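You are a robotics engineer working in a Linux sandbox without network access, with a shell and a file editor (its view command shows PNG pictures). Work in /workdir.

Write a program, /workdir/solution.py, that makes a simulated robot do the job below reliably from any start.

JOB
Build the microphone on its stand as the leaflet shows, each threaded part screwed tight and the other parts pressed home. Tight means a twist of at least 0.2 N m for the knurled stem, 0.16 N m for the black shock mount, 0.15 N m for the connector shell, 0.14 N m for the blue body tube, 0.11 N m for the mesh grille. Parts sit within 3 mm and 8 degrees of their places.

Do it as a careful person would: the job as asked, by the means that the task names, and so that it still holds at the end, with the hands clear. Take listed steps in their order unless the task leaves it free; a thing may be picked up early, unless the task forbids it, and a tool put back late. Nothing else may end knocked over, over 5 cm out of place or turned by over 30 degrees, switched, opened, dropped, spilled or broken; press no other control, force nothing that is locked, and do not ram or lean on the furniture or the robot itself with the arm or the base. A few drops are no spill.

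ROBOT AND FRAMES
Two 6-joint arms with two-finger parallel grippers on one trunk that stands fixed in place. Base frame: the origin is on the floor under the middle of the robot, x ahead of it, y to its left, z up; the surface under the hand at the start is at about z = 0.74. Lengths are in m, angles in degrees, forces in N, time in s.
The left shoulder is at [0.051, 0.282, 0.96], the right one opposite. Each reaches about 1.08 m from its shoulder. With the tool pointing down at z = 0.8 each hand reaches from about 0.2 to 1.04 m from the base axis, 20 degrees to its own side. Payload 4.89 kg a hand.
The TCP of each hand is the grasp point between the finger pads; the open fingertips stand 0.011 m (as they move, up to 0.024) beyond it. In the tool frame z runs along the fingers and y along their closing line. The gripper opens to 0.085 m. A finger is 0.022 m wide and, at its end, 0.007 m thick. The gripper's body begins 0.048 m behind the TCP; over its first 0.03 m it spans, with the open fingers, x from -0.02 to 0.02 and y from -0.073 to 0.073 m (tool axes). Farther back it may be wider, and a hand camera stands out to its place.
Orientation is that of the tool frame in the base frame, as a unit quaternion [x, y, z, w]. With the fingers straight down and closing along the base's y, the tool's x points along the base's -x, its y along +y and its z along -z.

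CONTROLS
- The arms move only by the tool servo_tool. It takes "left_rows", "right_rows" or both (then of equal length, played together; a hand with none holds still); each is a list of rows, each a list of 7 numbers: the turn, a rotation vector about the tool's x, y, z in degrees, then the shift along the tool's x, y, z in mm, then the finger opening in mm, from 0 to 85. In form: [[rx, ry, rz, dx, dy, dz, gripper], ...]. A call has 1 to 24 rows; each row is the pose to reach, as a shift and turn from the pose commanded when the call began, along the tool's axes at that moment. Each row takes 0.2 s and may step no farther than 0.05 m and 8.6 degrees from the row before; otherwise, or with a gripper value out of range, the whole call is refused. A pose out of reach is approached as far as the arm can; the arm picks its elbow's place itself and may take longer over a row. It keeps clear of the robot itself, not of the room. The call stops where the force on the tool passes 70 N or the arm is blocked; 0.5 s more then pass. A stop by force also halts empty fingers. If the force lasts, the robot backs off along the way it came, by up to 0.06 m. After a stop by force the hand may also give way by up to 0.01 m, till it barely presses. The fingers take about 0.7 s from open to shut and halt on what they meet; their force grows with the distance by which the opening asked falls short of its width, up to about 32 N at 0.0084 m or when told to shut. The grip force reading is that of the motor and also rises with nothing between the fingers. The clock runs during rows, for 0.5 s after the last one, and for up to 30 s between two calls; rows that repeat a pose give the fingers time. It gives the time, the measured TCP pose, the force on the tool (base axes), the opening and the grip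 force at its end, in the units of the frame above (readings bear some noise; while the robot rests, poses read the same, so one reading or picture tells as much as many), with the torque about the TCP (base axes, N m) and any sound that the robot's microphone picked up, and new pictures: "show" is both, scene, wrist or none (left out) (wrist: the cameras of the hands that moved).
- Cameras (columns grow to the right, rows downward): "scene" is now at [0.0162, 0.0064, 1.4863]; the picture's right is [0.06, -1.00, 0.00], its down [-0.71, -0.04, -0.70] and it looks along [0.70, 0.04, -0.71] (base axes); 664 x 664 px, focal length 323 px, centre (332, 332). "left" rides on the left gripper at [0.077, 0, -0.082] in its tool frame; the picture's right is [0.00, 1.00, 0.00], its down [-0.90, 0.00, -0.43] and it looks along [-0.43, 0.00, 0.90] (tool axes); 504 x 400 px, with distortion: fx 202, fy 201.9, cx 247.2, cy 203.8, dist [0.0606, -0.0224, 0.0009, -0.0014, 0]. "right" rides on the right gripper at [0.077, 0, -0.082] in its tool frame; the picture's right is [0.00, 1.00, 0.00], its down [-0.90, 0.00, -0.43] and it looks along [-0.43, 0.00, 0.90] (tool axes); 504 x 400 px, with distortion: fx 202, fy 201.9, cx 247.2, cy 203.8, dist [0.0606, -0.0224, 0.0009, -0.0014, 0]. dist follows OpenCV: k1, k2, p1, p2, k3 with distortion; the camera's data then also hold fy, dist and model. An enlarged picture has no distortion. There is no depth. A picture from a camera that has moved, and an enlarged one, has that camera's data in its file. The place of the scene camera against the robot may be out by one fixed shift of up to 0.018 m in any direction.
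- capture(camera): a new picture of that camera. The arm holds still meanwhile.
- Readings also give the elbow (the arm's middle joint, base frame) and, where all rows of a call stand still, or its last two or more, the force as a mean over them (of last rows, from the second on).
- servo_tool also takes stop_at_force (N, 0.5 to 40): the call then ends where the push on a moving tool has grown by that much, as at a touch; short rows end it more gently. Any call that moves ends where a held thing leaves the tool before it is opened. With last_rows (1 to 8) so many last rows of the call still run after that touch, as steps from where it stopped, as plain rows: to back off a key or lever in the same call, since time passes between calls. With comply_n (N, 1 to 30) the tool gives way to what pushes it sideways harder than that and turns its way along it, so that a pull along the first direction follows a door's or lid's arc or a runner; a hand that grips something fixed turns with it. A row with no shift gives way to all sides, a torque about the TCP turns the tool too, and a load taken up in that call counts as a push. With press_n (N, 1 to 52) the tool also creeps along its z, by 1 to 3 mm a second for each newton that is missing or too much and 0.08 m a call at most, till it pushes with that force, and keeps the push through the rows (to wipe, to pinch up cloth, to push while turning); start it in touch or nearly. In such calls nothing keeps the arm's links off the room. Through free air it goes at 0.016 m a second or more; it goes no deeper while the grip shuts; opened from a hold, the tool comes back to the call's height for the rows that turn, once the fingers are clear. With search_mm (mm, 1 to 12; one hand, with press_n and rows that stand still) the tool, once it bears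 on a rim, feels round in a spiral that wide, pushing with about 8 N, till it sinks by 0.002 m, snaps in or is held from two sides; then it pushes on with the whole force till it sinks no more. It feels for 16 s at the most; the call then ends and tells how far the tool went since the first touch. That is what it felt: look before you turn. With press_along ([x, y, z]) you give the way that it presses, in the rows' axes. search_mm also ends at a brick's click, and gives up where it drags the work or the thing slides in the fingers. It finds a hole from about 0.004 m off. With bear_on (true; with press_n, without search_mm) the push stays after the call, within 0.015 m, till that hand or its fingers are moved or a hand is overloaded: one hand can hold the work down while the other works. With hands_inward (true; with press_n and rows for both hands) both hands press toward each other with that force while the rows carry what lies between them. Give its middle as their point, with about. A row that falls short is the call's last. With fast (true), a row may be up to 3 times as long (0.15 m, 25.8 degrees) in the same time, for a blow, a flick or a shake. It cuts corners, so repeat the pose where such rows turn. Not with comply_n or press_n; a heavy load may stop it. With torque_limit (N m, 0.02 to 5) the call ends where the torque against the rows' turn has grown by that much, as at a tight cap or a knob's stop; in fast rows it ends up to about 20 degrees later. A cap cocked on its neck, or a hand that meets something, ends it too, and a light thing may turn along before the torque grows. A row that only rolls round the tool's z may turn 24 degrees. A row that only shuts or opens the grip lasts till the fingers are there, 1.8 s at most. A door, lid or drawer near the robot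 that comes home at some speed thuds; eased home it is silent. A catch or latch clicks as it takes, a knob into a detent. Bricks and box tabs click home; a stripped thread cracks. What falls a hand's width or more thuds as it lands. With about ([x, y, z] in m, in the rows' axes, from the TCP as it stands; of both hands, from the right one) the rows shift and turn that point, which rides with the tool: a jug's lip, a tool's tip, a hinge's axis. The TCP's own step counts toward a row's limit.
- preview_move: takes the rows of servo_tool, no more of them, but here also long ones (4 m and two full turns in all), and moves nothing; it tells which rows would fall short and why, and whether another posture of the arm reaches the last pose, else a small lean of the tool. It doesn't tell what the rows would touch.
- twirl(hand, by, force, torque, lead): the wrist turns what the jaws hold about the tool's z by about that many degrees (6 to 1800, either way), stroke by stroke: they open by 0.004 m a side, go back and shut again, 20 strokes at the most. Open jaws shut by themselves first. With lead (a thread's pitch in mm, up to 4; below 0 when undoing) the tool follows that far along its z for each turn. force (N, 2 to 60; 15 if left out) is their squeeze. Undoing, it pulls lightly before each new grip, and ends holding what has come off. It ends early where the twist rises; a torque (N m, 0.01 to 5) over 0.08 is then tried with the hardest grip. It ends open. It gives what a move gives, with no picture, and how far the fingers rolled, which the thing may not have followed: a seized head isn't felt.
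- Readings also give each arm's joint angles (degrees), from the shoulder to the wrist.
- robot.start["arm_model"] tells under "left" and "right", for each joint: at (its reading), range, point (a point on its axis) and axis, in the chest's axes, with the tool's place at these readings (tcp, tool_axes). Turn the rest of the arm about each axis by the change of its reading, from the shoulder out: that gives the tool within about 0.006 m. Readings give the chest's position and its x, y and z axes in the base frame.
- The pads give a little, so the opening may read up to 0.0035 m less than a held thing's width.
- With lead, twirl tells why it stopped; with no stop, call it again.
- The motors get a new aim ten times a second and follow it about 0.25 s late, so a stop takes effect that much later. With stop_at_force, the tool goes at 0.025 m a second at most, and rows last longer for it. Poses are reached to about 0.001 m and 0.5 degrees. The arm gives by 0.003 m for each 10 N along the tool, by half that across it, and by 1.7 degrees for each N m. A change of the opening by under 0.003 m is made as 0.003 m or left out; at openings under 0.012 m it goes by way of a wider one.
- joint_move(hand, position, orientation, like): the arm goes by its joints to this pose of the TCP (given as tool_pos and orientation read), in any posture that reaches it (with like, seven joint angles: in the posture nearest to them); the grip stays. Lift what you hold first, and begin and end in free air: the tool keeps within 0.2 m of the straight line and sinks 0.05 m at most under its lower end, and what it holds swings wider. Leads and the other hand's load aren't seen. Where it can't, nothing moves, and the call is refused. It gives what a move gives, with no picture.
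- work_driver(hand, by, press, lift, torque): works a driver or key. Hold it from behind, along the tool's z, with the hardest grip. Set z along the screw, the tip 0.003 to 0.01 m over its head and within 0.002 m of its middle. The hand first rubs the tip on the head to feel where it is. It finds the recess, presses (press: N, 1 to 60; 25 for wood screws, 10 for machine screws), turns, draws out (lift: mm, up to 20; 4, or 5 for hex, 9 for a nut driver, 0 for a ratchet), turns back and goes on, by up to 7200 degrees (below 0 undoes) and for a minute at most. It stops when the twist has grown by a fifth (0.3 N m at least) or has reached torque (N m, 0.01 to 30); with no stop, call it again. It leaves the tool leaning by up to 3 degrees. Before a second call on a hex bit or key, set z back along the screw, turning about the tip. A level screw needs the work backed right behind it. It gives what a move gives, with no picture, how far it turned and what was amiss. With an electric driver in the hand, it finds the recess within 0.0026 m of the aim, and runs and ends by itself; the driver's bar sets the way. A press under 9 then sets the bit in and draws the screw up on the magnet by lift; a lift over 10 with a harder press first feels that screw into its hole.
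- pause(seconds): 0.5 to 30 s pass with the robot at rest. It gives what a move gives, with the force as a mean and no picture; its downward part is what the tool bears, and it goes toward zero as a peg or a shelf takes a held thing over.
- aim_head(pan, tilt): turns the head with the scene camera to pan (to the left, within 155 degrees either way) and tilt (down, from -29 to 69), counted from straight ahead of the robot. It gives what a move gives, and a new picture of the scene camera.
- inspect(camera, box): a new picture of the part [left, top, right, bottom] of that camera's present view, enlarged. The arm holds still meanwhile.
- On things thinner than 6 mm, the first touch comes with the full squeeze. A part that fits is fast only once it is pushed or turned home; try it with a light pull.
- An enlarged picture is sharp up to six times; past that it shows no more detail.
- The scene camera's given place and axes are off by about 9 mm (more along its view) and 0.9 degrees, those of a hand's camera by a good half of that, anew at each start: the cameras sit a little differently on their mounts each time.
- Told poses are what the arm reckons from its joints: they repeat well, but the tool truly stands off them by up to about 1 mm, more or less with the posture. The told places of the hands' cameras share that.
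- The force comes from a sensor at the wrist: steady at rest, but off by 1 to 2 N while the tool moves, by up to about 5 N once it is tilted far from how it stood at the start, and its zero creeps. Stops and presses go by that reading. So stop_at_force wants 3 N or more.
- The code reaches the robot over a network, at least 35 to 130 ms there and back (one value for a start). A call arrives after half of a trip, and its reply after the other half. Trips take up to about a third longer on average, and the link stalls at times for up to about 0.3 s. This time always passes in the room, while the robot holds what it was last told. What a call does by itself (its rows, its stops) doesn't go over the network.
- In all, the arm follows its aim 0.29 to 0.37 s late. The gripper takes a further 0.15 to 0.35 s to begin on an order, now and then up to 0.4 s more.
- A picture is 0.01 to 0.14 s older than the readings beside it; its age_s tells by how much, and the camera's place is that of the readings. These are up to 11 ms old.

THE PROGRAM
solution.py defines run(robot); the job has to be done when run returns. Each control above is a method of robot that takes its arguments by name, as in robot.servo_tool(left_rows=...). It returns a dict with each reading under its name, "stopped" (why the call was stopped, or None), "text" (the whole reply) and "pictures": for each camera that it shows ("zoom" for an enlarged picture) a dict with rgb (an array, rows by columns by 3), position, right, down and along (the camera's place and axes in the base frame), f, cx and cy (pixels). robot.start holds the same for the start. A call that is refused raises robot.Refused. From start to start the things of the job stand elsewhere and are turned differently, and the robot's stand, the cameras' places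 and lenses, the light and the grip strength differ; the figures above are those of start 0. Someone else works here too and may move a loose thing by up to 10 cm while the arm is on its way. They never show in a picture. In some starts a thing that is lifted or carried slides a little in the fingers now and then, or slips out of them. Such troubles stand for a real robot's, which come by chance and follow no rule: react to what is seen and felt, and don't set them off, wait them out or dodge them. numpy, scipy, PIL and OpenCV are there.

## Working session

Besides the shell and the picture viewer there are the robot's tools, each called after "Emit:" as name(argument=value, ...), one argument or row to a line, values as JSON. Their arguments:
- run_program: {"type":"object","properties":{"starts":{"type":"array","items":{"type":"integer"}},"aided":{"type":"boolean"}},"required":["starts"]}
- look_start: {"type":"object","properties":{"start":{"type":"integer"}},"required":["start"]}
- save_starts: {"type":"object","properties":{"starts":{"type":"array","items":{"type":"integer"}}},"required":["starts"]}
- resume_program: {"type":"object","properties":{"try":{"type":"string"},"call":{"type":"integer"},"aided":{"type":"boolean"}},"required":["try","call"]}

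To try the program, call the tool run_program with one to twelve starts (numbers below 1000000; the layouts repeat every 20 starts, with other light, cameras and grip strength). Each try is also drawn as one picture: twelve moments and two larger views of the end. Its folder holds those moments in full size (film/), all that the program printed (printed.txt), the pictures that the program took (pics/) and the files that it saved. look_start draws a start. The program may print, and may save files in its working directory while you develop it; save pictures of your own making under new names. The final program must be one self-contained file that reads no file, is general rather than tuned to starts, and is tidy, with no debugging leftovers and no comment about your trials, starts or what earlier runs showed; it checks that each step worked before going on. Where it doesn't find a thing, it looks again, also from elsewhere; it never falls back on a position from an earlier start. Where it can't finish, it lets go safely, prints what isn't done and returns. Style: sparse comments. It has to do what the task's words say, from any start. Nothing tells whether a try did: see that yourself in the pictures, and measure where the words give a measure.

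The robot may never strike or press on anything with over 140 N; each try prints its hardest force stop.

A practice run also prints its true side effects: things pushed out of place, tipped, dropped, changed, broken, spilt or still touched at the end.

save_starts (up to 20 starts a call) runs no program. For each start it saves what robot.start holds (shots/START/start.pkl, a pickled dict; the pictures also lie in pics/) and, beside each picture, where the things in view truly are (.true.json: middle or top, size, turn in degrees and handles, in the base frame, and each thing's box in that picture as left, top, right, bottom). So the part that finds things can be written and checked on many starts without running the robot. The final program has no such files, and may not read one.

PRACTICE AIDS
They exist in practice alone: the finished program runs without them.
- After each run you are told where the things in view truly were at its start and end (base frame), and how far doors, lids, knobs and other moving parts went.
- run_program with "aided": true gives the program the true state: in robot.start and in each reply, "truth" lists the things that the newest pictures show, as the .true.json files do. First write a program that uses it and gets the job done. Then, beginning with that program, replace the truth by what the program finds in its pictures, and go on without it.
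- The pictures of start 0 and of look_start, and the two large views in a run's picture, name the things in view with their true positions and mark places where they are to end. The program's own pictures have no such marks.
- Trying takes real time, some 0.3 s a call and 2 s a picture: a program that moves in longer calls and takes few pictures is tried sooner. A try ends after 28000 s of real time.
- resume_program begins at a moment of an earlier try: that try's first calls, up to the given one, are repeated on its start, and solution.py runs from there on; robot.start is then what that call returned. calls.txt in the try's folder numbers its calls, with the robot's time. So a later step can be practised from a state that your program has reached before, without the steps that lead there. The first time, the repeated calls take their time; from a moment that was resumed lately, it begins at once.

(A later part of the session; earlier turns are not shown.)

```bash
cd /workdir; cat src/i_job.py
```

```text
# ---------------------------------------------------------------- the job

SQUEEZE = 0.011
LEAD = 1.0
STROKE = 120


class Job:
    def __init__(self, robot):
        self.world, self.todo = World(robot), list(JOINTS)

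    def do(self):
        self.world.begin()
        while self.todo:
            self.insist(self.todo[0])
            self.todo.pop(0)

    def insist(self, joint):
        for attempt in range(9):
            try:
                if attempt:
                    self.let_go(keep=POP)
                    self.world.survey()
                self.secure()
                return self.build_in(joint)
            except Exception as trouble:
                print(f"{joint.name}: {trouble}")
            if len(self.world.things[joint.name].refuted) > 4:
                raise Trouble(f"the {joint.name} can't be found")
        raise Trouble(f"the {joint.name} would not go in")

    def secure(self):
        """Moves the parts that lie so near the board's edge that they could fall."""
        world = self.world
        for thing in sorted(world.known(), key=world.runway):
            for _ in range(4):
                if not thing.moves and world.runway(thing) < 0.03 and (move := best_move(world, thing)):
                    self.carry_out(move)

    def seat(self, joint, height=None):
        aside = -SOCKET if joint.name == POP else 0
        return self.world.stack.T @ pose(np.array([0, aside, joint.seat if height is None else height]) * MM)

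    def over_seat(self, joint, T):
        """How far a pose of the part lies beside its seat, and above it."""
        offset = pos(T) - pos(self.seat(joint))
        return norm(offset[:2]), offset[2]

    def build_in(self, joint):
        world, part = self.world, self.world.things[joint.name]
        if world.stack.T is None:
            raise Trouble("the foot is nowhere to be seen")
        if hand := next((hand for hand in world.hands if hand.held is part), None):
            world.sight_foot(hand.other)
            hand.other.park()
        else:
            hand, grasp = self.prepare(joint, part)
            self.take(hand, part, grasp)
        beside, above = self.over_seat(joint, hand.pose @ hand.hold)
        snapped = False
        if beside > 3 * MM or above > (joint.inside - joint.seat) * MM:
            self.lift(hand)
            snapped = self.mate(hand, joint)
        sure = self.screw(hand, joint) if joint.twist else self.push_home(hand, joint) or snapped
        if joint.name == POP and not sure:
            self.note_rim(hand, joint)
            if not hand.feel(shifted(hand.aim, EZ * 0.016), 0.7 * MM):
                raise Trouble("the blade did not snap in")
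        self.release(hand, part, self.seat(joint, joint.rest))
        self.verify(hand, joint, part, (4 if sure else 2) * MM)
        world.stack.add(part.name, inv(world.stack.T) @ self.seat(joint))
        del world.things[part.name]

    def prepare(self, joint, part):
        """Gets the part to stand where it can be taken from above; returns the hand and the grasp."""
        world, turned = self.world, not joint.keyed
        for _ in range(24):
            if part.T is None:
                part.T = self.seat(joint, joint.rest)
            hand, grasp = self.from_above(joint, part)
            if hand is None and part.seen_by is None:
                self.sight_part(world.hands_for(part.centre())[0], part)
            elif hand is None:
                self.carry_out(self.next_move(joint, part))
            elif not turned:
                world.sight_foot(hand)
                turned, world.stack.seen_by = True, None
            elif world.stack.seen_by is not hand:
                point = pos(self.seat(joint, joint.rim))
                world.sight_stack(hand, world.look(hand, point, 0.05))
            elif part.seen_by is not hand:
                self.sight_part(hand, part)
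            else:
                return hand, grasp
        raise Trouble(f"the {part.name} can't be got ready")

    def sight_part(self, hand, part):
        if self.world.on_stack(part) or (part.name == POP and part.tilt < 20):
            self.sight_upright(hand, part)
        else:
            self.world.sight(hand, part)

    def sight_upright(self, hand, part):
        """Measures a part that sticks in something."""
        world, others = self.world, self.world.placed(part)
        top = part.hull[:, 2].max()
        radius = min(part.reach, 0.05)
        point = apply(part.T, EZ[None] * max(top - radius, top / 2))[0]
        views = world.look(hand, point, radius + 0.025, 2, 0.05 + min(radius, top / 2), part)
        start, found = part.T, []
        for aside, lean in ((0, FIXED), (8, 3))[not world.on_stack(part):]:
            shifts = np.concatenate([grid(aside * MM, aside * MM, 2 * MM) + EZ * z * MM for z in range(-8, 13, 2)])
            search(views, part, start[None], shifts, 2 * MM, others, grain=int(part.reach / radius * 12))
            for span in (4 * MM, 2 * MM, MM):
                match = fit(views, part, [0.5 + aside / 3] * 2 + [3, lean, lean, 3], span, others)
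            found.append((np.mean(match) + 0.1 * (aside == 0), part.T))
        match, part.T = max(found, key=lambda find: find[0])
        if match < 0.3:
            part.lose()
        part.seen_by = hand

    def top_grasps(self, part):
        ignore = (self.world.stack,) * bool(self.world.on_stack(part))
        for hand in self.world.hands_for(part.centre(), part.seen_by):
            yield from ((hand, grasp) for grasp in feasible(hand, part, seating_grasps(part), ignore))

    def from_above(self, joint, part):
        """A hand and an upright grasp that serve both to take the part and to set it in."""
        seats = part.T[None] if self.world.on_stack(part) and joint.twist else None
        return next(((hand, grasp) for hand, grasp in self.top_grasps(part)
                     if self.seat_for(hand, joint, inv(grasp.T), seats) is not None), (None, None))

    def next_move(self, joint, part):
        """The next move toward building a part in: of the part itself, or of another that is in the way."""
        world, move = self.world, None
        if any(self.top_grasps(part)):
            move = clearing_move(world, pos(self.seat(joint)), part)
        move = move or freeing_move(world, part)
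        if move is None:
            raise Trouble(f"no hand can get at the {part.name}")
        return move

    def seat_for(self, hand, joint, hold, seats=None):
        """The part's seat, turned so that the hand has the most room there."""
        if seats is None:
            seats = self.seat(joint) @ pose(R=turn(EZ, np.arange(0, 360, 180.0 if joint.keyed else 15.0)))
        tools, ignore = seats @ inv(hold), (self.world.things[joint.name], self.world.stack)[:1 + (joint.name != POP)]
        moves = [shifted(tools, EZ * rise) for rise in (0, 0.04, 0.09)]
        moves += [tools @ pose(R=turn(EZ, roll)) for roll in range(20, STROKE + 21, 30) if joint.twist]
        held, hand.held = hand.held, None
        room = np.min([hand.clearance(T, min(joint.width * MM + 0.02, WIDEST), ignore) for T in moves], axis=0)
        room[np.abs(hand.chain.inverse(moves[-1])[0] - hand.chain.inverse(tools)[0]).max(axis=-1) > 180] = 0
        hand.held = held
        costs = hand.effort(tools) + hand.distrust(tools) - 200 * np.minimum(room, 0.012)
        return seats[np.where(room > 0, costs, np.inf).argmin()] if room.max() > 0 else None

    def take(self, hand, part, grasp):
        T = part.T @ grasp.T
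        hand.travel(T @ pose([0, 0, -APPROACH]), grasp.opening)
        hand.settle(hand.aim)
        part.seen_by = None
        if hand.feel(T, 4 * MM) and gap(hand.pose, T)[0] > 2.5 * MM:
            hand.fail(f"something is in the way of the fingers at the {part.name}")
        hand.rest()
        hold = squared(inv(hand.pose) @ part.T, inv(grasp.T), part)
        hand.grip(grasp.width - SQUEEZE)
        if not -6 * MM < hand.width - grasp.width < 2.5 * MM:
            hand.fail(f"the fingers did not get hold of the {part.name}")
        view, T = self.hold_view(hand, part, hold), hand.pose @ hold
        shifts = np.outer(np.arange(-14, 15) * MM, unit(np.cross(axis_of(hand.pose, 1), EZ)))
        scores = rate(view, part, T[None], shifts, MM, view.blockers + self.world.placed(part), 16)[0]
        if scores.max() > scores[norm(shifts) < 3.5 * MM].max() + 0.15:
            raise Trouble(f"the {part.name} has moved")
        hand.held, hand.hold, part.T = part, hold, None
        hand.imprint, hand.down = view.imprint(part, T), -EZ @ rot(hand.pose)

    def lift(self, hand):
        if hand.feel(shifted(hand.aim, EZ * 0.03), 3 * MM, 12):
            hand.fail(f"the {hand.held.name} doesn't come free")

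    @staticmethod
    def hold_view(hand, part, hold):
        return hand.picture(part.centre(hand.pose @ hold), min(part.reach + 0.015, 0.06))

    def check_hold(self, hand, touched=False):
        """Takes note if the part has slid in the fingers, or turned after a touch; tells by what angle it turned."""
        if len(hand.imprint[0]) < 30 or (hand.held.name == POP and by_the_ring(hand.hold)):
            return 0
        view, down = self.hold_view(hand, hand.held, hand.hold), -EZ @ rot(hand.pose)
        ways = unit(np.linspace(hand.down, down, 1 + 2 * (angle_between(hand.down, down) > 15)) * [1, 0, 1])
        slides = (np.arange(-10 if touched else -2, 41)[:, None, None] * 0.4 * MM * ways).reshape(-1, 3)
        angles = 2.4 * np.sinh(np.linspace(-3, 3, 41)) if touched else np.zeros(1)
        pads = pose([0, 0, fingertip(hand.width) - 0.01])
        turned = pads @ pose(R=turn(EY, angles)) @ inv(pads) @ hand.hold
        scores = np.array([view.likeness(hand.imprint, hand.pose @ shifted(T, slides)) for T in turned])
        if not touched:
            shifts = slides @ rot(hand.pose).T
            scores += 0.4 * rate(view, hand.held, hand.pose @ turned, shifts, MM, view.blockers, 30)
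        scores -= 0.05 * np.tanh(2 * np.abs(angles))[:, None] + 0.002 * np.abs(angles)[:, None]
        scores -= 0.03 * np.tanh(norm(slides) / MM) + 0.003 * norm(slides) / MM
        i, j = np.unravel_index(scores.argmax(), scores.shape)
        hand.hold, hand.down = shifted(turned[i], slides[j]), down
        if not touched:
            hand.imprint = view.imprint(hand.held, hand.pose @ hand.hold)
        return abs(angles[i])

    def check_stack(self, hand):
        """Makes sure, with the part over it, that the stand hasn't been moved."""
        stack, T = self.world.stack, self.world.stack.T
        view = hand.picture(pos(T) + EZ * 0.03, 0.11)
        others = self.world.placed(stack) + hand.held.placed(hand.pose @ hand.hold)
        before = fit([view], stack, [FIXED] * 6, MM, others)[0]
        search([view], stack, T[None], grid(0.03, 0.03, 2 * MM), 2 * MM, others, grain=30)
        match = fit([view], stack, [3, 3, FIXED, FIXED, FIXED, 1], 3 * MM, others)[0]
        moved, stack.T = gap(stack.T, T)[0], T
        if max(before, match) < 0.2 or (moved > 2.5 * MM and match > before + 0.08):
            raise Trouble("the stand has been moved")

    def carry_out(self, move):
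        """Moves a thing as planned, or first has a close look at it, after which the plan may change."""
        hand, thing = move.hand, move.thing
        if thing.seen_by is not hand:
            return self.world.sight(hand, thing)
        thing.moves += abs(thing.tilt - angle_between(axis_of(move.goal), EZ)) < 45
        self.take(hand, thing, move.grasp)
        self.lift(hand)
        self.put_down(hand, move.goal)

    def put_down(self, hand, goal):
        planned = goal @ inv(hand.hold)
        hand.travel(shifted(planned, EZ * 0.025))
        self.check_hold(hand)
        T = goal @ inv(hand.hold)
        hand.line(shifted(T, EZ * 0.02))
        if not hand.feel(shifted(T, EZ * 3 * MM), 3 * MM):
            hand.feel(shifted(T, -EZ * (4 * MM + max(0, pos(T)[2] - pos(planned)[2]))), 0.7 * MM, 4)
        self.release(hand, hand.held, goal)

    def release(self, hand, part, T):
        hand.held = None
        hand.grip(max(hand.opening, hand.width + 0.012 * (hand.opening < hand.width - MM)))
        hand.rest(0.8)
        part.T, part.seen_by = T, None
        hand.line(hand.aim @ pose([0, 0, -APPROACH]), 0.008)

    def mate(self, hand, joint):
        """Brings the held part over its seat and feels for the way in: touch, rise, shift a little, touch again.

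        Tells whether the part has snapped home already."""
        seat = self.seat_for(hand, joint, hand.hold)
        if seat is None:
            raise Trouble("the hand has no room over the stand")
        rim, depth = shifted(seat, EZ * (joint.rim - joint.seat) * MM), (joint.rim - joint.inside) * MM

        def over(offset):
            return shifted(rim @ inv(hand.hold), offset)

        def where():
            return pos(hand.pose @ hand.hold) - pos(rim)

        def check():
            nonlocal doubt
            if joint.name == POP and -3 * MM < where()[2] < 0.02:
                self.note_rim(hand, joint, doubt)
                doubt = -EZ
            elif self.check_hold(hand, touched=True) > 3:
                raise Trouble("the part has turned in the fingers")

        doubt = -EZ
        if joint.name == POP:
            doubt = self.see_blade(hand, over(EZ * 0.025), -axis_of(self.world.stack.T, 1))
            hand.travel(over(EZ * 0.025))
        else:
            hand.travel(over(EZ * (BOARD + self.world.stack.hull[:, 2].max() - pos(rim)[2] + 0.02)))
            self.check_stack(hand)
            self.check_hold(hand)
        if hand.feel(over(EZ * 0.014), 4 * MM):
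            check()
            raise Trouble("the part met something above its place")
        hand.settle(over(EZ * 0.012))
        hand.rest()
        bias, field = where() * [1, 1, 0], grid(4 * MM, 4 * MM, 0.1 * MM)
        belief = 1 / (1 + (norm(field) / (0.8 * MM)) ** 2) ** 2
        hand.feel(over(EZ * 3 * MM - bias), 2 * MM)
        for count in range(45):
            if where()[2] > (4.5 if count == 0 else 1.2) * MM or (count == 1 and joint.name == POP):
                check()
            if where()[2] > 4.5 * MM:
                raise Trouble("the part met something above its place")
            guess = field[ndimage.gaussian_filter(belief.reshape(81, 81), 3).argmax()]
            T = over(guess - bias + EZ * (1.5 * MM + max(where()[2], 0) * (count > 0)))
            hand.servo([shifted(hand.aim, EZ * max(0, pos(T)[2] - pos(hand.aim)[2])),
                        shifted(T, np.array([1.5, -1.5, 1]) * MM), T])
            hand.touch(-EZ * (where()[2] + depth + 1.5 * MM), 0.3 * MM, 3.5)
            landed = where()
            if landed[2] > -depth and joint.nudge and hand.press(joint.nudge * (1 + count / 40)):
                return True
            if where()[2] < -depth:
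                check()
            if where()[2] < -depth:
                return False
            bias += (landed - guess) * [1, 1, 0] / (count + 2)
            away = norm((field - landed)[:, :2]) / MM
            belief *= 1 - 0.9 / (1 + np.exp(np.minimum((away - 0.4) / 0.05, 50)))
            if landed[2] < -2.2 * MM:
                belief *= 0.1 + np.exp(-(away / 0.7) ** 2)
        hand.fail("the part found no way in")

    def see_blade(self, hand, T, outward):
        """Measures the far end of the pop screen against the foot, from a pose beside it.

        Returns the line along which its place is still in doubt."""
        poses = shifted(T, 0.075 * turn(EZ, np.array([0, 40, -40, 80, -80])) @ outward)
        hand.travel(poses[np.minimum(hand.clearance(poses), 0.015).argmax()])
        self.check_stack(hand)
        self.check_hold(hand)
        stack, held = self.world.stack, hand.pose @ hand.hold
        blade, foot = Thing("blade"), Thing("foot")
        others = stack.placed()[len(foot.pieces):] + hand.held.placed(held)[len(blade.pieces):]
        roll = FIXED if by_the_ring(hand.hold) else 6
        for thing, start, point, radius, play, spin in ((blade, held, pos(held) + EZ * 0.02, 0.03, 6, roll),
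                                                        (foot, stack.T, pos(stack.T) + 0.05 * outward, 0.07, 2, FIXED)):
            views, starts = [hand.picture(point, radius)], start @ pose(R=turn(EZ, np.arange(-3, 4) * spin))
            search(views, thing, starts, grid(play * MM, play * MM, MM), MM, others, grain=50)
            for span in (2 * MM, MM):
                match = fit(views, thing, [play, play, FIXED, FIXED, FIXED, spin], span, others)[0]
            thing.T = thing.T if match > 0.3 else start
        hand.hold = inv(hand.pose) @ shifted(blade.T, pos(stack.T) - pos(foot.T))
        hand.imprint = (apply(inv(hand.pose @ hand.hold) @ held, hand.imprint[0]), *hand.imprint[1:])
        return -EZ if blade.T is held else pos(blade.T) - pos(hand.pose @ CAMERA)

    def note_rim(self, hand, joint, way=-EZ):
        """Shifts the pop screen's reckoned place in the hand along a line, so that its blade bears on the socket."""
        held = hand.pose @ hand.hold
        above = pos(held)[2] - pos(self.seat(joint, joint.rim))[2]
        hand.hold = inv(hand.pose) @ shifted(held, -above * way / way[2])

    def above_seat(self, hand, joint):
        return self.over_seat(joint, hand.pose @ hand.hold)[1]

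    def push_home(self, hand, joint):
        """Tells whether the part was heard to snap in."""
        hand.feel(shifted(hand.aim, -EZ * max(self.above_seat(hand, joint) + MM, MM)), MM)
        snapped = hand.heard("snap")
        for force in (joint.push, joint.push + 8):
            snapped |= hand.press(force, 10)
            if snapped or self.above_seat(hand, joint) < 0.5 * MM:
                break
        return snapped

    def screw(self, hand, joint):
        """Runs the thread down and tightens it; tells whether it took as many turns as it should."""
        hand.feel(shifted(hand.aim, -EZ * max(self.above_seat(hand, joint) - MM, MM)), 0.7 * MM, 4)
        slid = pos(hand.hold)[2] - joint.tips * MM - fingertip(joint.width * MM)
        part, start, hand.held, turned, firm = hand.held, rot(hand.pose), None, 0, 0
        part.T = self.seat(joint, joint.rest)
        for stroke in range(7):
            rolled, resisted = hand.twirl(STROKE, LEAD)
            self.roll_back(hand, start, max(slid, 0) * (stroke == 0))
            turned += rolled
            if resisted:
                break
        for _ in range(20):
            # A quick stroke springs back from the thread's end, so the last strokes are slow ones.
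            slow = resisted
            rolled, resisted = self.stroke(hand, joint, *((1, joint.twist) if slow else (4, 0.16)))
            turned += rolled
            firm = firm + (1 + slow) * resisted if slow or resisted else 0
            if slow and firm >= 4:
                return turned > 800
        raise Trouble("the thread did not get tight")

    @staticmethod
    def roll_back(hand, R, sink=0.0):
        T = pose(pos(hand.aim) - EZ * sink, R)
        hand.servo(between(hand.aim, T, int(gap(hand.aim, T)[1] / 8) + 1))

    def stroke(self, hand, joint, step, torque):
        """Turns with the hardest grip; returns the angle turned and whether the torque was reached."""
        start, opening = rot(hand.aim), hand.opening
        hand.grip(joint.width * MM - SQUEEZE)
        reached = hand.servo(hand.aim @ pose(R=turn(EZ, np.arange(1, 25.0) * step)), torque_limit=torque)
        rolled = norm(rotvec(start.T @ rot(hand.aim)))
        hand.grip(opening)
        self.roll_back(hand, start)
        return rolled, reached

    def verify(self, hand, joint, part, tolerance):
        part.T = self.seat(joint)
        self.sight_upright(hand, part)
        beside, above = self.over_seat(joint, part.T)
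        if beside > 3 * MM or not -4 * MM < above < tolerance or part.tilt > 5:
            raise Trouble(f"it sits {beside / MM:.1f} mm beside and {above / MM:.1f} mm above its place")
        self.world.stack.seen_by = None

    def let_go(self, keep=None):
        """Puts down what a hand holds and gets the fingers clear."""
        for hand in self.world.hands:
            if hand.held is None:
                if gap(hand.aim, hand.home)[0] > 0.01 and hand.clearance(hand.aim[None])[0] < 0.01:
                    hand.grip(hand.width + 0.008)
                    hand.feel(hand.aim @ pose([0, 0, -APPROACH]), 4 * MM, 10)
            elif hand.feel(shifted(hand.aim, EZ * 0.03), 3 * MM, 12):
                self.release(hand, hand.held, hand.pose @ hand.hold)
            elif hand.held.name != keep:
                self.put_down(hand, self.resting_place(hand))

    def resting_place(self, hand):
        part, grasp = hand.held, Grasp(inv(hand.hold), hand.width, hand.width + 0.012, 0)
        if part.name == POP and by_the_ring(hand.hold):
            return self.world.holder()
        part.T, hand.held = hand.pose @ hand.hold, None
        moves = [plan_move(hand, part, [grasp], *goals_for(self.world, part, tilt))
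                 for tilt in [0] * (part.name != POP) + list(STANCES[part.name])]
        hand.held, part.T = part, None
        if not any(moves):
            raise Trouble(f"there is no place to put the {part.name} down")
        return next(filter(None, moves)).goal


def by_the_ring(hold):
    """Whether the pop screen is held by its ring's faces rather than by its stick."""
    return abs(hold[1, 1]) > 0.7


def squared(hold, planned, part):
    """The part's pose in the hand once the pads have centred it."""
    if len(GRIPS[part.name]) and GRIPS[part.name][0][0] is None and abs(axis_of(planned)[1]) < 0.5:
        R = swing(axis_of(hold), axis_of(hold) * [1, 0, 1]) @ rot(hold)
    else:
        line = EY @ rot(planned)
        R = swing(rot(hold) @ line, EY) @ rot(hold)
    contact = apply(inv(planned), np.array([[0, 0, fingertip(0.03) - 0.008]]))[0]
    p = apply(hold, contact[None])[0] * [1, 0, 1]
    return pose(p - R @ contact, R)


def run(robot):
    job = Job(robot)
    try:
        job.do()
    except Exception as trouble:
        print(f"Stopped: {trouble}. Not built in: {', '.join(joint.name for joint in job.todo)}.")
    try:
        job.let_go()
        for hand in job.world.hands:
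            hand.park()
    except Exception as trouble:
        print(f"The hands are not clear: {trouble}.")
```

```bash
cd /workdir; cat src/g_world.py src/h_plan.py
```

```text
# ---------------------------------------------------------------- the bench and what lies on it

TRUNK = [Solid(pose([-0.05, 0, 0.4]), [0.26, 0.6, 0.4]), Solid(pose([-0.02, 0, 1.2]), [0.04, 0.4]),
         Solid(pose([-0.02, 0, 1.5]), [0.08, 0.06])]
SURROUNDINGS = [Solid(pose([0, 0.57, 0.5]), [2, 0.1, 1]), Solid(pose([1.17, 0, 0.5]), [0.1, 2, 1]),
                Solid(pose([-1.03, 0.1, 0]), [0.4, 0.4, 0.12])]
FLAT = [3, 3, FIXED, FIXED, FIXED, 5]
STEP = 4 * MM
POSSIBLE, LIKELY, SURE, PLAIN = 0.1, 0.3, 0.7, 1.1
PATIENCE = 400

Find = namedtuple("Find", "rating thing T centre")


class World:
    """Keeps the pose of every thing, and finds it out with the cameras."""

    def __init__(self, robot):
        self.robot, self.scene = robot, Eye()
        self.things = {name: Thing(name) for name in STANCES}
        self.bench, self.stack = Thing("bench"), self.things["foot"]
        left, right = self.hands = [Hand(robot, name, self) for name in ("left", "right")]
        left.other, right.other = right, left

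    def known(self, ignore=()):
        return [thing for thing in self.things.values() if thing.T is not None and thing not in ignore]

    def missing(self):
        return [thing for thing in self.things.values()
                if thing.T is None and all(hand.held is not thing for hand in self.hands)]

    def placed(self, *ignore):
        return self.bench.placed()[1:] + [piece for thing in self.known(ignore) for piece in thing.placed()]

    def solids(self, ignore=()):
        return (TRUNK + [solid.at(self.bench.T) for solid in SURROUNDINGS + self.bench.solids[1:]]
                + [solid.at(thing.T) for thing in self.known(ignore) for solid in thing.solids])

    def distance(self, points, ignore=()):
        return np.min([solid.distance(points) for solid in self.solids(ignore)], axis=0)

    def height(self, points, radii=0.0):
        """How far balls stay above the board or the table."""
        local = np.abs((points - pos(self.bench.T)) @ rot(self.bench.T))
        beyond = np.maximum(local[..., 0] - BOARD_HALF[0], local[..., 1] - BOARD_HALF[1])
        return points[..., 2] - radii - np.where(beyond < radii + 4 * MM, BOARD, TABLE)

    def below(self, points):
        return points - np.multiply.outer(self.height(points), EZ)

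    def runway(self, thing):
        """How far a part could roll or creep before it tips over the board's edge."""
        if thing is self.stack or self.on_stack(thing):
            return np.inf
        inside = BOARD_HALF - np.abs(apply(inv(self.bench.T), thing.centre()[None])[0, :2])
        if not thing.round or abs(thing.tilt - 90) > 20:
            return inside[1] + 0.02
        return np.min(inside / np.maximum(np.abs(unit(np.cross(axis_of(thing.T), EZ) @ rot(self.bench.T))[:2]), 0.5))

    def hands_for(self, point, first=None):
        return sorted(self.hands, key=lambda hand: (hand is not first, -point[1] * hand.chain.mirror[1]))

    def begin(self):
        for hand in self.hands:
            hand.follow([shifted(hand.aim, EZ * 0.06), hand.home])
        self.find_bench()
        for _ in range(5):
            try:
                return self.first_survey()
            except Trouble as trouble:
                print(f"foot: {trouble}")
        raise Trouble("the foot can't be found")

    def first_survey(self):
        """Finds the foot, sets all cameras right by it, and then finds the other parts."""
        tiles = self.tiles()
        self.find_in_holder(tiles)
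        self.find_foot(tiles)
        wide = [self.calibrate(hand) for hand in self.hands]
        for span in (0.04, 0.02, 0.008, 0.004):
            fit(wide, self.bench, [20, 20, FIXED, FIXED, FIXED, 1.5], span, self.placed()[len(self.bench.pieces) - 1:])
        both = Thing("bench")
        both.T = self.bench.T
        both.add("foot", inv(self.bench.T) @ self.stack.T)
        for span, play in ((0.05, 12), (0.025, 8), (0.008, 5), (0.003, 3)):
            fit(tiles, both, [FIXED] * 6, span, eye_play=[play] * 3 + [play / 10] * 3)
        self.things[POP].T = None
        self.find_rest(tiles)

    def find_foot(self, views):
        self.stack.T = None
        for x in (None, 0, -0.22, 0.22):
            if x is not None:
                point = pos(self.bench.T @ pose([x, -0.07, 0]))
                views = self.look(self.hands_for(point)[0], point, 0.3, 1, 0.25)
                self.learn_mat(views[0])
            self.accept(self.find(views, self.stack, STANCES["foot"], self.places()), LIKELY)
            if self.stack.T is not None:
                return
        raise Trouble("the foot is not on the bench")

    def find_bench(self):
        starts = pose([0, 0, BOARD], turn(EZ, np.arange(-114, -65, 2.0)))
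        for pan in (None, 0, 20, -20):
            reply = self.robot.capture(camera="scene") if pan is None else self.robot.aim_head(pan=pan, tilt=50)
            view = View(reply["pictures"]["scene"], self.scene)
            if search([view], self.bench, starts, grid(0.35, 0.35, 0.008) + [0.7, 0, 0], 0.008, grain=40) > 0.25:
                for span in (0.015, 0.006):
                    fit([view], self.bench, [15, 15, FIXED, FIXED, FIXED, 2], span, eye_play=[0.1, 0.1, 8, 1, 1, 1])
                return self.learn_mat(view)
        raise Trouble("the work board is not in sight")

    def learn_mat(self, view):
        points = apply(self.bench.T, grid(*(BOARD_HALF - 0.04), 0.01))
        u, v = view.project(points[view.sees(points, self.placed())]).astype(int).T
        view.eye.mat = np.median(view.rgb[v, u], axis=0)

    def calibrate(self, hand):
        """Learns from views of the foot how a hand's camera truly sits; returns a wide view of the bench."""
        foot, others = self.stack, self.placed(self.stack)
        views = self.look(hand, foot.centre(), 0.135, 4, 0.11, foot) + self.look(hand, foot.centre(), 0.12, 2, 0.22, foot)
        hand.eye.fix, start, places = np.eye(4), foot.T, []
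        for view in views[:4]:
            search([view], foot, start[None], grid(0.06, 0.06, STEP), STEP, others, grain=20)
            places.append(pos(foot.T))
        foot.T = pose(np.mean(places, axis=0), rot(start))
        for span in (0.016, 0.008, 0.003, 0.002, 0.001):
            if span == 0.002:
                self.find_socket(views)
            match = fit(views, foot, [8, 8, FIXED, FIXED, FIXED, 2], span, others, eye_play=[4, 4, 5, 0.6, 0.6, 0.6])
        if np.median(match) < 0.3:
            foot.lose()
        wide = hand.picture(foot.centre(), 1.0)
        self.learn_mat(wide)
        return wide

    def find_socket(self, views):
        poses = self.stack.T @ pose(R=turn(EZ, np.arange(0, 360, 2.0)))
        choose(views, self.stack, poses, PIECES["foot"][2:], self.placed(self.stack))

    def places(self):
        return self.below(apply(self.bench.T, grid(0.48, 0.285, STEP)))

    def tiles(self):
        """Enlarged views from the head that together cover the bench."""
        for hand in self.hands:
            hand.park()
        whole, tiles = View(self.robot.capture(camera="scene")["pictures"]["scene"], self.scene), []
        for x in (-0.32, 0, 0.32):
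            for y in (-0.17, 0.11):
                uv = whole.project(apply(self.bench.T, Box("mat", (420, 350, 60), (x / MM, y / MM, 30)).hull()))
                middle, half = (uv.min(axis=0) + uv.max(axis=0)) / 2, max(np.ptp(uv, axis=0).max() / 2, 55)
                box = np.clip(np.r_[middle - half, middle + half], 0, np.tile(whole.size, 2)).astype(int)
                tiles.append(View(self.robot.inspect(camera="scene", box=box.tolist())["pictures"]["zoom"], self.scene))
        return tiles

    def survey(self):
        """Finds anew every thing that isn't held; what the head can't see is taken to be where it was."""
        tiles = self.tiles()
        for thing in self.things.values():
            thing.seen_by = None
        for thing in [thing for thing in self.known() if not self.still_there(tiles, thing)]:
            thing.T, thing.hint = None, thing.centre()
        self.find_rest(tiles)

    def still_there(self, tiles, thing):
        view, others, T = facing_view(tiles, thing.centre()), self.placed(thing), thing.T
        if self.on_stack(thing) or view.sees(view.surface(thing, T)[0], others).mean() < 0.4:
            return True
        search([view], thing, T[None], grid(0.006, 0.006, 2 * MM), 2 * MM, others)
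        there = self.rating([view], thing, fit([view], thing, FLAT, 2 * MM, others)) > LIKELY
        thing.T = T
        return there

    def on_stack(self, thing):
        stack = self.stack
        return thing is not stack and stack.T is not None and stack.distance(pos(inv(stack.T) @ thing.T)) < 0.012 < (
            self.height(pos(thing.T)))

    def find_rest(self, tiles):
        """Finds what is missing; the hands look where the head is unsure, then where it can't see, then all over.

        The longer they look in vain, the weaker a find may be."""
        places = self.places()
        local = apply(inv(self.bench.T), places)
        likely = np.where((np.abs(local[:, 0]) < BOARD_HALF[0]) & (local[:, 1] < 0.08), 1.0, 0.05)
        unvisited, end, finds = np.ones(len(places), bool), time.process_time() + PATIENCE, []
        for count in range(30):
            if count < 10 and (count == 0 or all(thing.hint is None for thing in self.missing())):
                self.note_hints(self.find_all(tiles, places[unvisited]))
            if not self.missing() or time.process_time() > end:
                break
            if hinted := next((thing for thing in self.missing() if thing.hint is not None), None):
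                point, hinted.hint = self.below(hinted.hint), None
            else:
                seen = np.any([self.shown(tile, places) for tile in tiles], axis=0)
                weights = likely * unvisited * np.where(seen, 0.03, 1) * (self.distance(places + EZ * 0.01) > 0.01)
                weights = weights.reshape(-1, len(np.unique(local[:, 0].round(4))))
                point = places[ndimage.gaussian_filter(weights, 0.03 / STEP).argmax()]
            unvisited &= norm(places - point) > 0.03
            try:
                views = self.look(self.hands_for(point)[0], point + EZ * 0.015, 0.13, 1, 0.15)
            except Trouble:
                continue
            new = self.find_all(views, places)
            self.note_hints([find for find in new if find.rating > 0.45 and norm(find.centre - point) > 0.06
                             and all(norm(find.centre - old.centre) > 0.03 for old in finds)])
            finds += new
            self.accept(finds, SURE - 0.04 * count)
            unvisited &= ~self.shown(views[0], places, 0.035)
        self.accept(finds, LIKELY)

    def shown(self, view, places, margin=0.015):
        others = self.placed()
        return np.all([view.sees(places + EZ * 0.015 + way * margin, others) for way in (EX, -EX, EY, -EY)], axis=0)

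    def find_all(self, views, places):
        """Looks for each missing thing, first as it most likely rests; returns the finds, sure or not."""
        if self.things[POP] in self.missing():
            self.find_in_holder(views)
        finds = []
        for kinds in (slice(0, 1), slice(1, None)):
            for thing in self.missing():
                finds += self.find(views, thing, STANCES[thing.name][kinds], places)
            self.accept(finds, SURE)
        return finds

    def accept(self, finds, least):
        for find in sorted(finds, key=lambda find: -find.rating):
            if find.rating >= least and find.thing.T is None and self.has_room(find.thing, find.centre):
                find.thing.T, find.thing.hint = find.T, None

    def note_hints(self, finds):
        for find in sorted(finds, key=lambda find: find.rating):
            if find.thing.T is None and self.has_room(find.thing, find.centre):
                find.thing.hint = find.centre

    def has_room(self, thing, centres):
        return self.distance(centres) > 0.35 * np.ptp(thing.hull, axis=0).min()

    def holder(self):
        return self.bench.T @ pose([*HOLDER * MM, 2 * MM])

    def find_in_holder(self, views):
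        pop = self.things[POP]
        pop.T = self.holder()
        view, others = facing_view(views, pop.centre()), self.placed(pop)
        search([view], pop, pop.T[None], grid(0.016, 0.016, 2 * MM), 2 * MM, others)
        if self.rating([view], pop, fit([view], pop, FLAT, 4 * MM, others)) < LIKELY:
            pop.T = None

    def find(self, views, thing, tilts, places):
        """Searches the places for a thing, each in the view that shows it best; returns the best find, if any."""
        if not tilts:
            return []
        others, starts = self.placed(), thing.stances(tilts, 12)
        lift = thing.centre(starts).mean(axis=0)
        places = places[self.has_room(thing, places + lift)]
        owners = np.abs([view.project(places + lift) / view.size - 0.5 for view in views]).max(axis=-1).argmin(axis=0)
        scores = np.full(len(places), -2.0)
        for k, view in enumerate(views):
            own = np.flatnonzero(owners == k)
            own = own[np.isinf(first_hit(view.blockers + others, pos(view.T), places[own] + lift - pos(view.T))[0])]
            scores[own] = rate(view, thing, starts, places[own], STEP, loose=True).max(axis=0)
        best, found = LIKELY, None
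        for _ in range(8):
            j = scores.argmax()
            if scores[j] < -0.6 or best > PLAIN:
                break
            scores[norm(places - places[j]) < 0.012] = -2
            rating = self.locate([views[owners[j]]], thing, tilts, places[j], max(0.006, thing.reach / 10))
            rating -= 0.15 * sum(norm(thing.centre() - place) < 0.015 for place in thing.refuted)
            if rating > best:
                best, found = rating, thing.T
        thing.T, finds = None, [] if found is None else [Find(best, thing, found, thing.centre(found))]
        self.accept(finds, PLAIN)
        return finds

    def locate(self, views, thing, tilts, place, half):
        """Fits a resting thing near a place; returns how well it fits."""
        others = self.placed(thing)
        search(views, thing, thing.stances(tilts, 6), place + grid(half, half, 2 * MM), 2 * MM, others)
        fit(views, thing, FLAT, 3 * MM, others)
        if thing.name in ENDS and abs(thing.tilt - 90) < 20:
            middle, marks = ENDS[thing.name]
            choose(views, thing, [thing.T, thing.T @ pose([0, 0, 2 * middle * MM], turn(EY, 180))], marks, others)
        return self.rating(views, thing, fit(views, thing, FLAT, 1.5 * MM, others))

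    def rating(self, views, thing, match):
        """Under 0.3 by chance, and about 1 or more where a loose thing is plainly at its pose."""
        others, centre = self.placed(thing), thing.centre()
        if thing.name == POP and thing.tilt < 20:
            return 2.5 * np.mean(match) - 0.65
        evidence = [view.evidence(thing, thing.T, max(2, round(MM / view.pixel(centre))), STILL,
                                  view.blockers + others, 16, loose=True) for view in views]
        return np.mean(evidence) + np.mean(match) + FAINT.get(thing.name, 0)

    def look(self, hand, point, radius, count=2, distance=0.07, thing=None):
        """Views of a point from different sides, with the tool as upright and near as may be."""
        leans = [(0, EX)] + [(lean, turn(EZ, bearing)[0]) for lean in (20, 40) for bearing in range(0, 360, 45)]
        R = np.concatenate([turn(axis, lean) @ turn(EZ, np.arange(0, 360, 30.0)) @ DOWN for lean, axis in leans])
        aims = [(x, 0, distance + more) for x in (0, 0.06) for more in (0, 0.035, 0.08, 0.14)]
        poses = np.concatenate([pose(point - R @ aim, R) for aim in aims])
        costs = np.repeat([10 * x + 12 * (z - distance) for x, _, z in aims], len(R))
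        costs = costs + angle_between(axis_of(poses), -EZ) / 15
        eyes, others = pos(poses @ CAMERA), self.placed(thing)
        for offset in 0.3 * min(radius, 0.05) * np.array([EX, -EX, EY, -EY]):
            costs += first_hit(others, point + offset, eyes - point - offset)[0] < 1
        if thing is not None:
            costs += 4 * (first_hit(thing.placed(), point, eyes - point)[0] < 1) * (thing.distance(
                apply(inv(thing.T), point[None]))[0] > 0)
        views, hand.opening = [], WIDEST
        for _ in range(count):
            total = costs + 0.3 * hand.effort(poses) + 3 * hand.distrust(poses)
            for view in views:
                total += 3 * np.exp(-(angle_between(eyes - point, pos(view.T) - point) / 32) ** 2)
            T = next((T for T in free_poses(hand, poses[np.argsort(total)], 0.012) if hand.route(T)), None)
            if T is None:
                raise Trouble(f"the {hand.name} hand has no place to look from")
            hand.travel(T)
            views.append(hand.picture(point, radius))
        return views

    def sight(self, hand, thing):
        """Measures a loose part from close by."""
        before, centre, tilt = thing.T, thing.centre(), thing.tilt
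        views = self.look(hand, centre, thing.reach + 0.02, 2, max(thing.reach, 0.05) + centre[2] - BOARD, thing)
        stances, finds = STANCES[thing.name], [(POSSIBLE, None)]
        for tilts in ([stance for stance in stances if abs(abs(stance) - tilt) < 25] or stances, stances):
            rating = self.locate(views, thing, tilts, self.below(centre), 0.018)
            finds.append((rating, thing.T))
            for span in (6 * MM, 3 * MM, 1.5 * MM):
                match = fit(views, thing, [3, 3, 3, 6, 6, 3], span, self.placed(thing))
            overhangs = np.ptp(self.below(apply(thing.T, thing.hull))[:, 2]) > MM
            if overhangs or gap(finds[-1][1], thing.T)[1] > 3:
                finds.append((self.rating(views, thing, match) + (0.05 if overhangs else -0.1), thing.T))
            if rating > SURE:
                break
        thing.T = max(finds, key=lambda find: find[0])[1]
        if thing.T is None:
            thing.T = before
            thing.lose()
        thing.seen_by = hand if norm((thing.centre() - centre)[:2]) < 0.012 else None

    def sight_foot(self, hand):
        """Measures where the foot stands and how it is turned."""
        foot = pos(self.stack.T) + EZ * 0.02
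        views = self.look(hand, foot, 0.11, 2, 0.09 + 0.5 * self.stack.hull[:, 2].max())
        self.sight_stack(hand, views, 0.014)
        self.find_socket(views)
        fit(views, self.stack, FLAT, 2 * MM, self.placed(self.stack))

    def sight_stack(self, hand, views, half=0.008):
        stack, others = self.stack, self.placed(self.stack)
        search(views, stack, stack.T[None], grid(half, half, 2 * MM), 2 * MM, others, grain=30)
        for span in (3 * MM, 1.5 * MM):
            match = fit(views, stack, [3, 3, FIXED, FIXED, FIXED, 1], span, others)
        if np.mean(match) < 0.25:
            stack.lose()
        stack.seen_by = hand


def facing_view(views, point):
    return min(views, key=lambda view: np.abs(view.project(point) / view.size - 0.5).max())


def free_poses(hand, poses, room):
    for i in range(0, len(poses), 100):
        yield from poses[i:i + 100][hand.clearance(poses[i:i + 100]) > room]
# ---------------------------------------------------------------- choosing grasps and places

# The ways to hold a part: the line along which the fingers close (None: any way across its axis),
# the width there, and the heights at which they may touch, in mm.
GRIPS = {
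    "damper": [(None, 42, (4.6,))],
    "stem": [(None, 26, (14, 21)), (EZ, 38, (19,))],
    "mount": [(None, 55, (26,))],
    "shell": [(None, 48, (20,))],
    "transformer": [(None, 34, (9,))],
    "circuit board": [(EX, 30, (14, 24, 34, 44)), (EY, 2, (43,)), (EZ, 49, (24.5,))],
    "tube": [(None, 47.8, (25, 40, 55, 70))],
    "deck": [(None, 22, (14,)), (None, 44, (7,))],
    "capsule": [(EX, 32, (26,)), (EY, 9, (26,)), (EZ, 42, (21,)),
                *((turn(EY, angle) @ EX, 32, (26,)) for angle in (-40, -20, 20, 40))],
    "grille": [(None, 50.3, (22, 36, 50, 62)), (EZ, 71.5, (35.75,))],
    POP: [(EX, 9.5, (115, 140))],
}

# Where on the pad the part may lie: to the side and behind the fingertip in mm, and the cost of that.
PADS = [(0, 14, 0), (0, 8, 0.3), (0, 4, 0.8), (6, 5, 1), (-6, 5, 1), (8.5, 2.5, 1.6), (-8.5, 2.5, 1.6)]
APPROACH = 0.045
STEEPEST = 72
GOOD = 5

Grasp = namedtuple("Grasp", "T width opening cost")
Move = namedtuple("Move", "cost hand thing grasp goal")


def grasps(thing):
    """Batches of tool poses in the thing's frame that leave it untouched but for the pads, with their costs."""
    for line, width, heights in GRIPS[thing.name]:
        lines = turn(EZ, np.arange(0, 360, 15.0))[:, 0] if line is None else [line, -line]
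        R = np.concatenate([swing(EY, y) @ turn(EY, np.arange(0, 360, 10.0)) for y in lines])
        R = R[angle_between(R[:, :, 2] @ rot(thing.T).T, -EZ) < STEEPEST]
        for height in heights:
            for x, depth, cost in PADS:
                T = pose(EZ * height * MM - R @ [x * MM, 0, fingertip(width * MM) - depth * MM], R)
                balls = np.vstack([finger_balls((width + 3) * MM), hand_balls(width * MM)])
                free = (thing.distance(apply(T, balls[:, :3])) - balls[:, 3]).min(axis=-1) > 0.5 * MM
                slant = np.abs(axis_of(thing.T @ T[free], 1)[:, 2])
                yield T[free], width * MM, cost + 4 * slant + abs(height * MM - thing.middle[2]) / 0.03 + (line is EZ)


def grasps_from_above(thing):
    joint = next(joint for joint in JOINTS if joint.name == thing.name)
    # The round parts have sixteen flat sides. Held by two of them, they don't spin in the fingers.
    spins = np.arange(11.25, 360, 22.5) if joint.line is None else np.array([0, 180.0])
    T = pose(EZ * (joint.tips * MM + fingertip(joint.width * MM)), turn(EZ, spins) @ DOWN)
    if thing.name == POP:
        # The hand leans, so that its camera sees past the ring to the blade.
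        pads = pose([0, 0, fingertip(joint.width * MM) - 0.017])
        T = T @ pads @ pose(R=turn(EY, -16)) @ inv(pads)
    return [(T, joint.width * MM, 0)]


def seating_grasps(thing):
    """The grasps by which a part can go straight to its seat. The pop screen can't stand, so it may also be lying."""
    if thing.tilt < 20:
        return grasps_from_above(thing)
    batches = grasps(thing) if thing.name == POP else []
    return [(T[ok], width, costs[ok] + lean_cost(T[ok])) for T, width, costs in batches
            for ok in [(angle_between(axis_of(T), -EZ) < 65) & (axis_of(T, 0)[:, 2] < 0)]]


def passable(hand, poses, width, spare, ignore, margin=12 * MM):
    """Which of the tool poses the hand can go to, grip at and rise from."""
    ok, opening = np.arange(len(poses)), min(width + spare, WIDEST)
    for move, gape in ((poses, opening), (poses, width), (poses @ pose([0, 0, -APPROACH]), opening),
                       (poses @ pose([0, 0, -APPROACH / 2]), opening), (shifted(poses, EZ * 0.03), width),
                       (shifted(poses, EZ * 0.065), width)):
        if len(ok):
            ok = ok[hand.clearance(move[ok], gape, ignore, margin) > 0]
    return ok


def lean_cost(T):
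    return (angle_between(axis_of(T), -EZ) / 45) ** 2


def feasible(hand, thing, batches, ignore=()):
    """The grasps that the hand can take the thing by, the best first."""
    found = []
    for T, width, costs in batches:
        tools, left = thing.T @ T, np.arange(len(T))
        costs = costs + lean_cost(tools) + 0.2 * hand.effort(tools) + 2 * hand.distrust(tools)
        for spare, margin, dearer in ((0.006, 2 * MM, 3), (0.006, 12 * MM, 1), (0.012, 12 * MM, 0)):
            ok = left[passable(hand, tools[left], width, spare, (thing, *ignore), margin)]
            found += [Grasp(T[i], width, min(width + spare, WIDEST), costs[i] + dearer) for i in ok]
            left = ok
    best = {grasp.T.tobytes(): grasp for grasp in found}
    return sorted(best.values(), key=lambda grasp: grasp.cost)


def free_spots(world, thing, count=10):
    """Places on the board with room for a hand all round, near the thing and the stand, and their costs."""
    spots = apply(world.bench.T, grid(*(BOARD_HALF - 0.035 - thing.reach / 2), 0.02))
    room = np.min([world.distance(spots + EZ * z, (thing,)) - radius
                   for z, radius in ((0.01, 0.045 + thing.reach / 2), (0.1, 0.1), (0.2, 0.14))], axis=0)
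    costs = 25 * np.maximum(-room, 0) + norm(spots - thing.centre()) + 0.5 * norm(spots - pos(world.stack.T))
    costs[world.distance(spots + EZ * 0.01, (thing,)) < thing.reach + 0.008] = np.inf
    chosen = []
    while len(chosen) < count and np.isfinite(costs.min()):
        chosen.append((spots[costs.argmin()], costs.min()))
        costs[norm(spots - chosen[-1][0]) < 0.07] = np.inf
    return chosen


def fit_to_rest(rest, options):
    """Those of the grasps with which a thing can be set down in a pose, the best first."""
    usable = [grasp._replace(cost=grasp.cost + lean_cost(rest @ grasp.T)) for grasp in options
              if angle_between(axis_of(rest @ grasp.T), -EZ) < STEEPEST
              and apply(rest @ grasp.T, finger_corners(grasp.width))[:, 2].min() > 0.7 * MM]
    balls = {width: hand_balls(width + 0.012) for width in {grasp.width for grasp in usable}}
    usable = [grasp for grasp in usable
              if np.all(apply(rest @ grasp.T, balls[grasp.width][:, :3])[:, 2] > balls[grasp.width][:, 3] + 3 * MM)]
    return sorted(usable, key=lambda grasp: grasp.cost)


def goals_for(world, thing, tilt):
    """Poses to put a thing down in, and their costs, which are high where it couldn't be taken on from there."""
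    rests, spots, now = thing.resting(tilt, np.arange(0, 360, 20)), free_spots(world, thing), thing.T
    # A part that is laid down may be let go from just over the board, which allows a deeper grasp.
    drop = EZ * 3 * MM * bool(tilt)
    goals = np.array([shifted(rest, spot + drop) for spot, _ in spots for rest in rests]).reshape(-1, 4, 4)
    thing.T = rests[0]
    onward = [Grasp(T, width, width, cost) for batch, width, costs in (grasps if tilt else grasps_from_above)(thing)
              for T, cost in zip(batch, np.broadcast_to(costs, len(batch)))]
    thing.T = now
    if tilt:
        onward = fit_to_rest(thing.resting(0, [0])[0], fit_to_rest(rests[0], onward))
    prospects = np.full(len(goals), 9.0)
    for grasp in onward[:12] if tilt else onward[::len(onward) // 2]:
        for hand in world.hands:
            left = np.flatnonzero(prospects > grasp.cost - onward[0].cost)
            ok = passable(hand, goals[left] @ grasp.T, grasp.width, 0.02, (thing,), 0.02)
            prospects[left[ok]] = grasp.cost - onward[0].cost
    return goals, prospects + np.repeat([cost for _, cost in spots], len(rests))


def plan_move(hand, thing, options, goals, costs):
    """The best way to bring a thing to one of the goals with one of the grasps."""
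    best = None
    ranked = fit_to_rest(shifted(goals[0], -EZ * BOARD), options) if len(goals) else []
    for grasp in ranked[:10] + ranked[10:130:4]:
        left = np.flatnonzero(grasp.cost + costs < (best.cost - 0.3 if best else np.inf))
        ok = left[passable(hand, goals[left] @ grasp.T, grasp.width, 0.012, (thing,))]
        if len(ok):
            turns = np.abs(hand.chain.inverse(goals[ok] @ grasp.T)[0] - hand.chain.inverse(thing.T @ grasp.T)[0])
            i = ok[np.argmin(costs[ok] + turns.max(axis=-1) / 360 + hand.distrust(goals[ok] @ grasp.T))]
            best = Move(grasp.cost + costs[i], hand, thing, grasp, goals[i])
    return best


def best_move(world, thing):
    """The best way to stand a thing up at a free spot, or else to lay it where it can be stood up."""
    options = [(hand, feasible(hand, thing, grasps(thing))) for hand in world.hands_for(thing.centre(), thing.seen_by)]
    lying, moves = [tilt for tilt in STANCES[thing.name] if abs(tilt - 90) < 10 and thing.tilt > 45], []
    for tilt in [0] * (thing.name != POP) + lying if any(found for _, found in options) else []:
        goals, costs = goals_for(world, thing, tilt)
        costs += (3.5 + 3 * thing.moves) * bool(tilt)
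        moves += [plan_move(hand, thing, found, goals, costs + 0.5 * rank) for rank, (hand, found) in enumerate(options)]
        if any(move and move.cost < GOOD for move in moves):
            break
    return min(filter(None, moves), key=lambda move: move.cost, default=None)


def clearing_move(world, point, spare):
    """A move that takes one of the parts nearest to a point away from it."""
    loose = [thing for thing in world.known((spare, world.stack)) if thing.name != POP]
    for thing in sorted(loose, key=lambda thing: norm(thing.centre() - point) - thing.reach + 0.05 * thing.moves)[:3]:
        if norm(thing.centre() - point) - thing.reach < 0.16 and (move := best_move(world, thing)):
            return move
    return None


def freeing_move(world, part):
    """A move of the part itself, or of a neighbour if that makes it much easier."""
    move = best_move(world, part)
    if move is None or move.cost > 2 * GOOD:
        other = clearing_move(world, part.centre(), part)
        if other and move:
            T, other.thing.T = other.thing.T, None
            after, other.thing.T = best_move(world, part), T
            other = other if after and after.cost < move.cost - 2 else None
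        move = other or move
    return move
```

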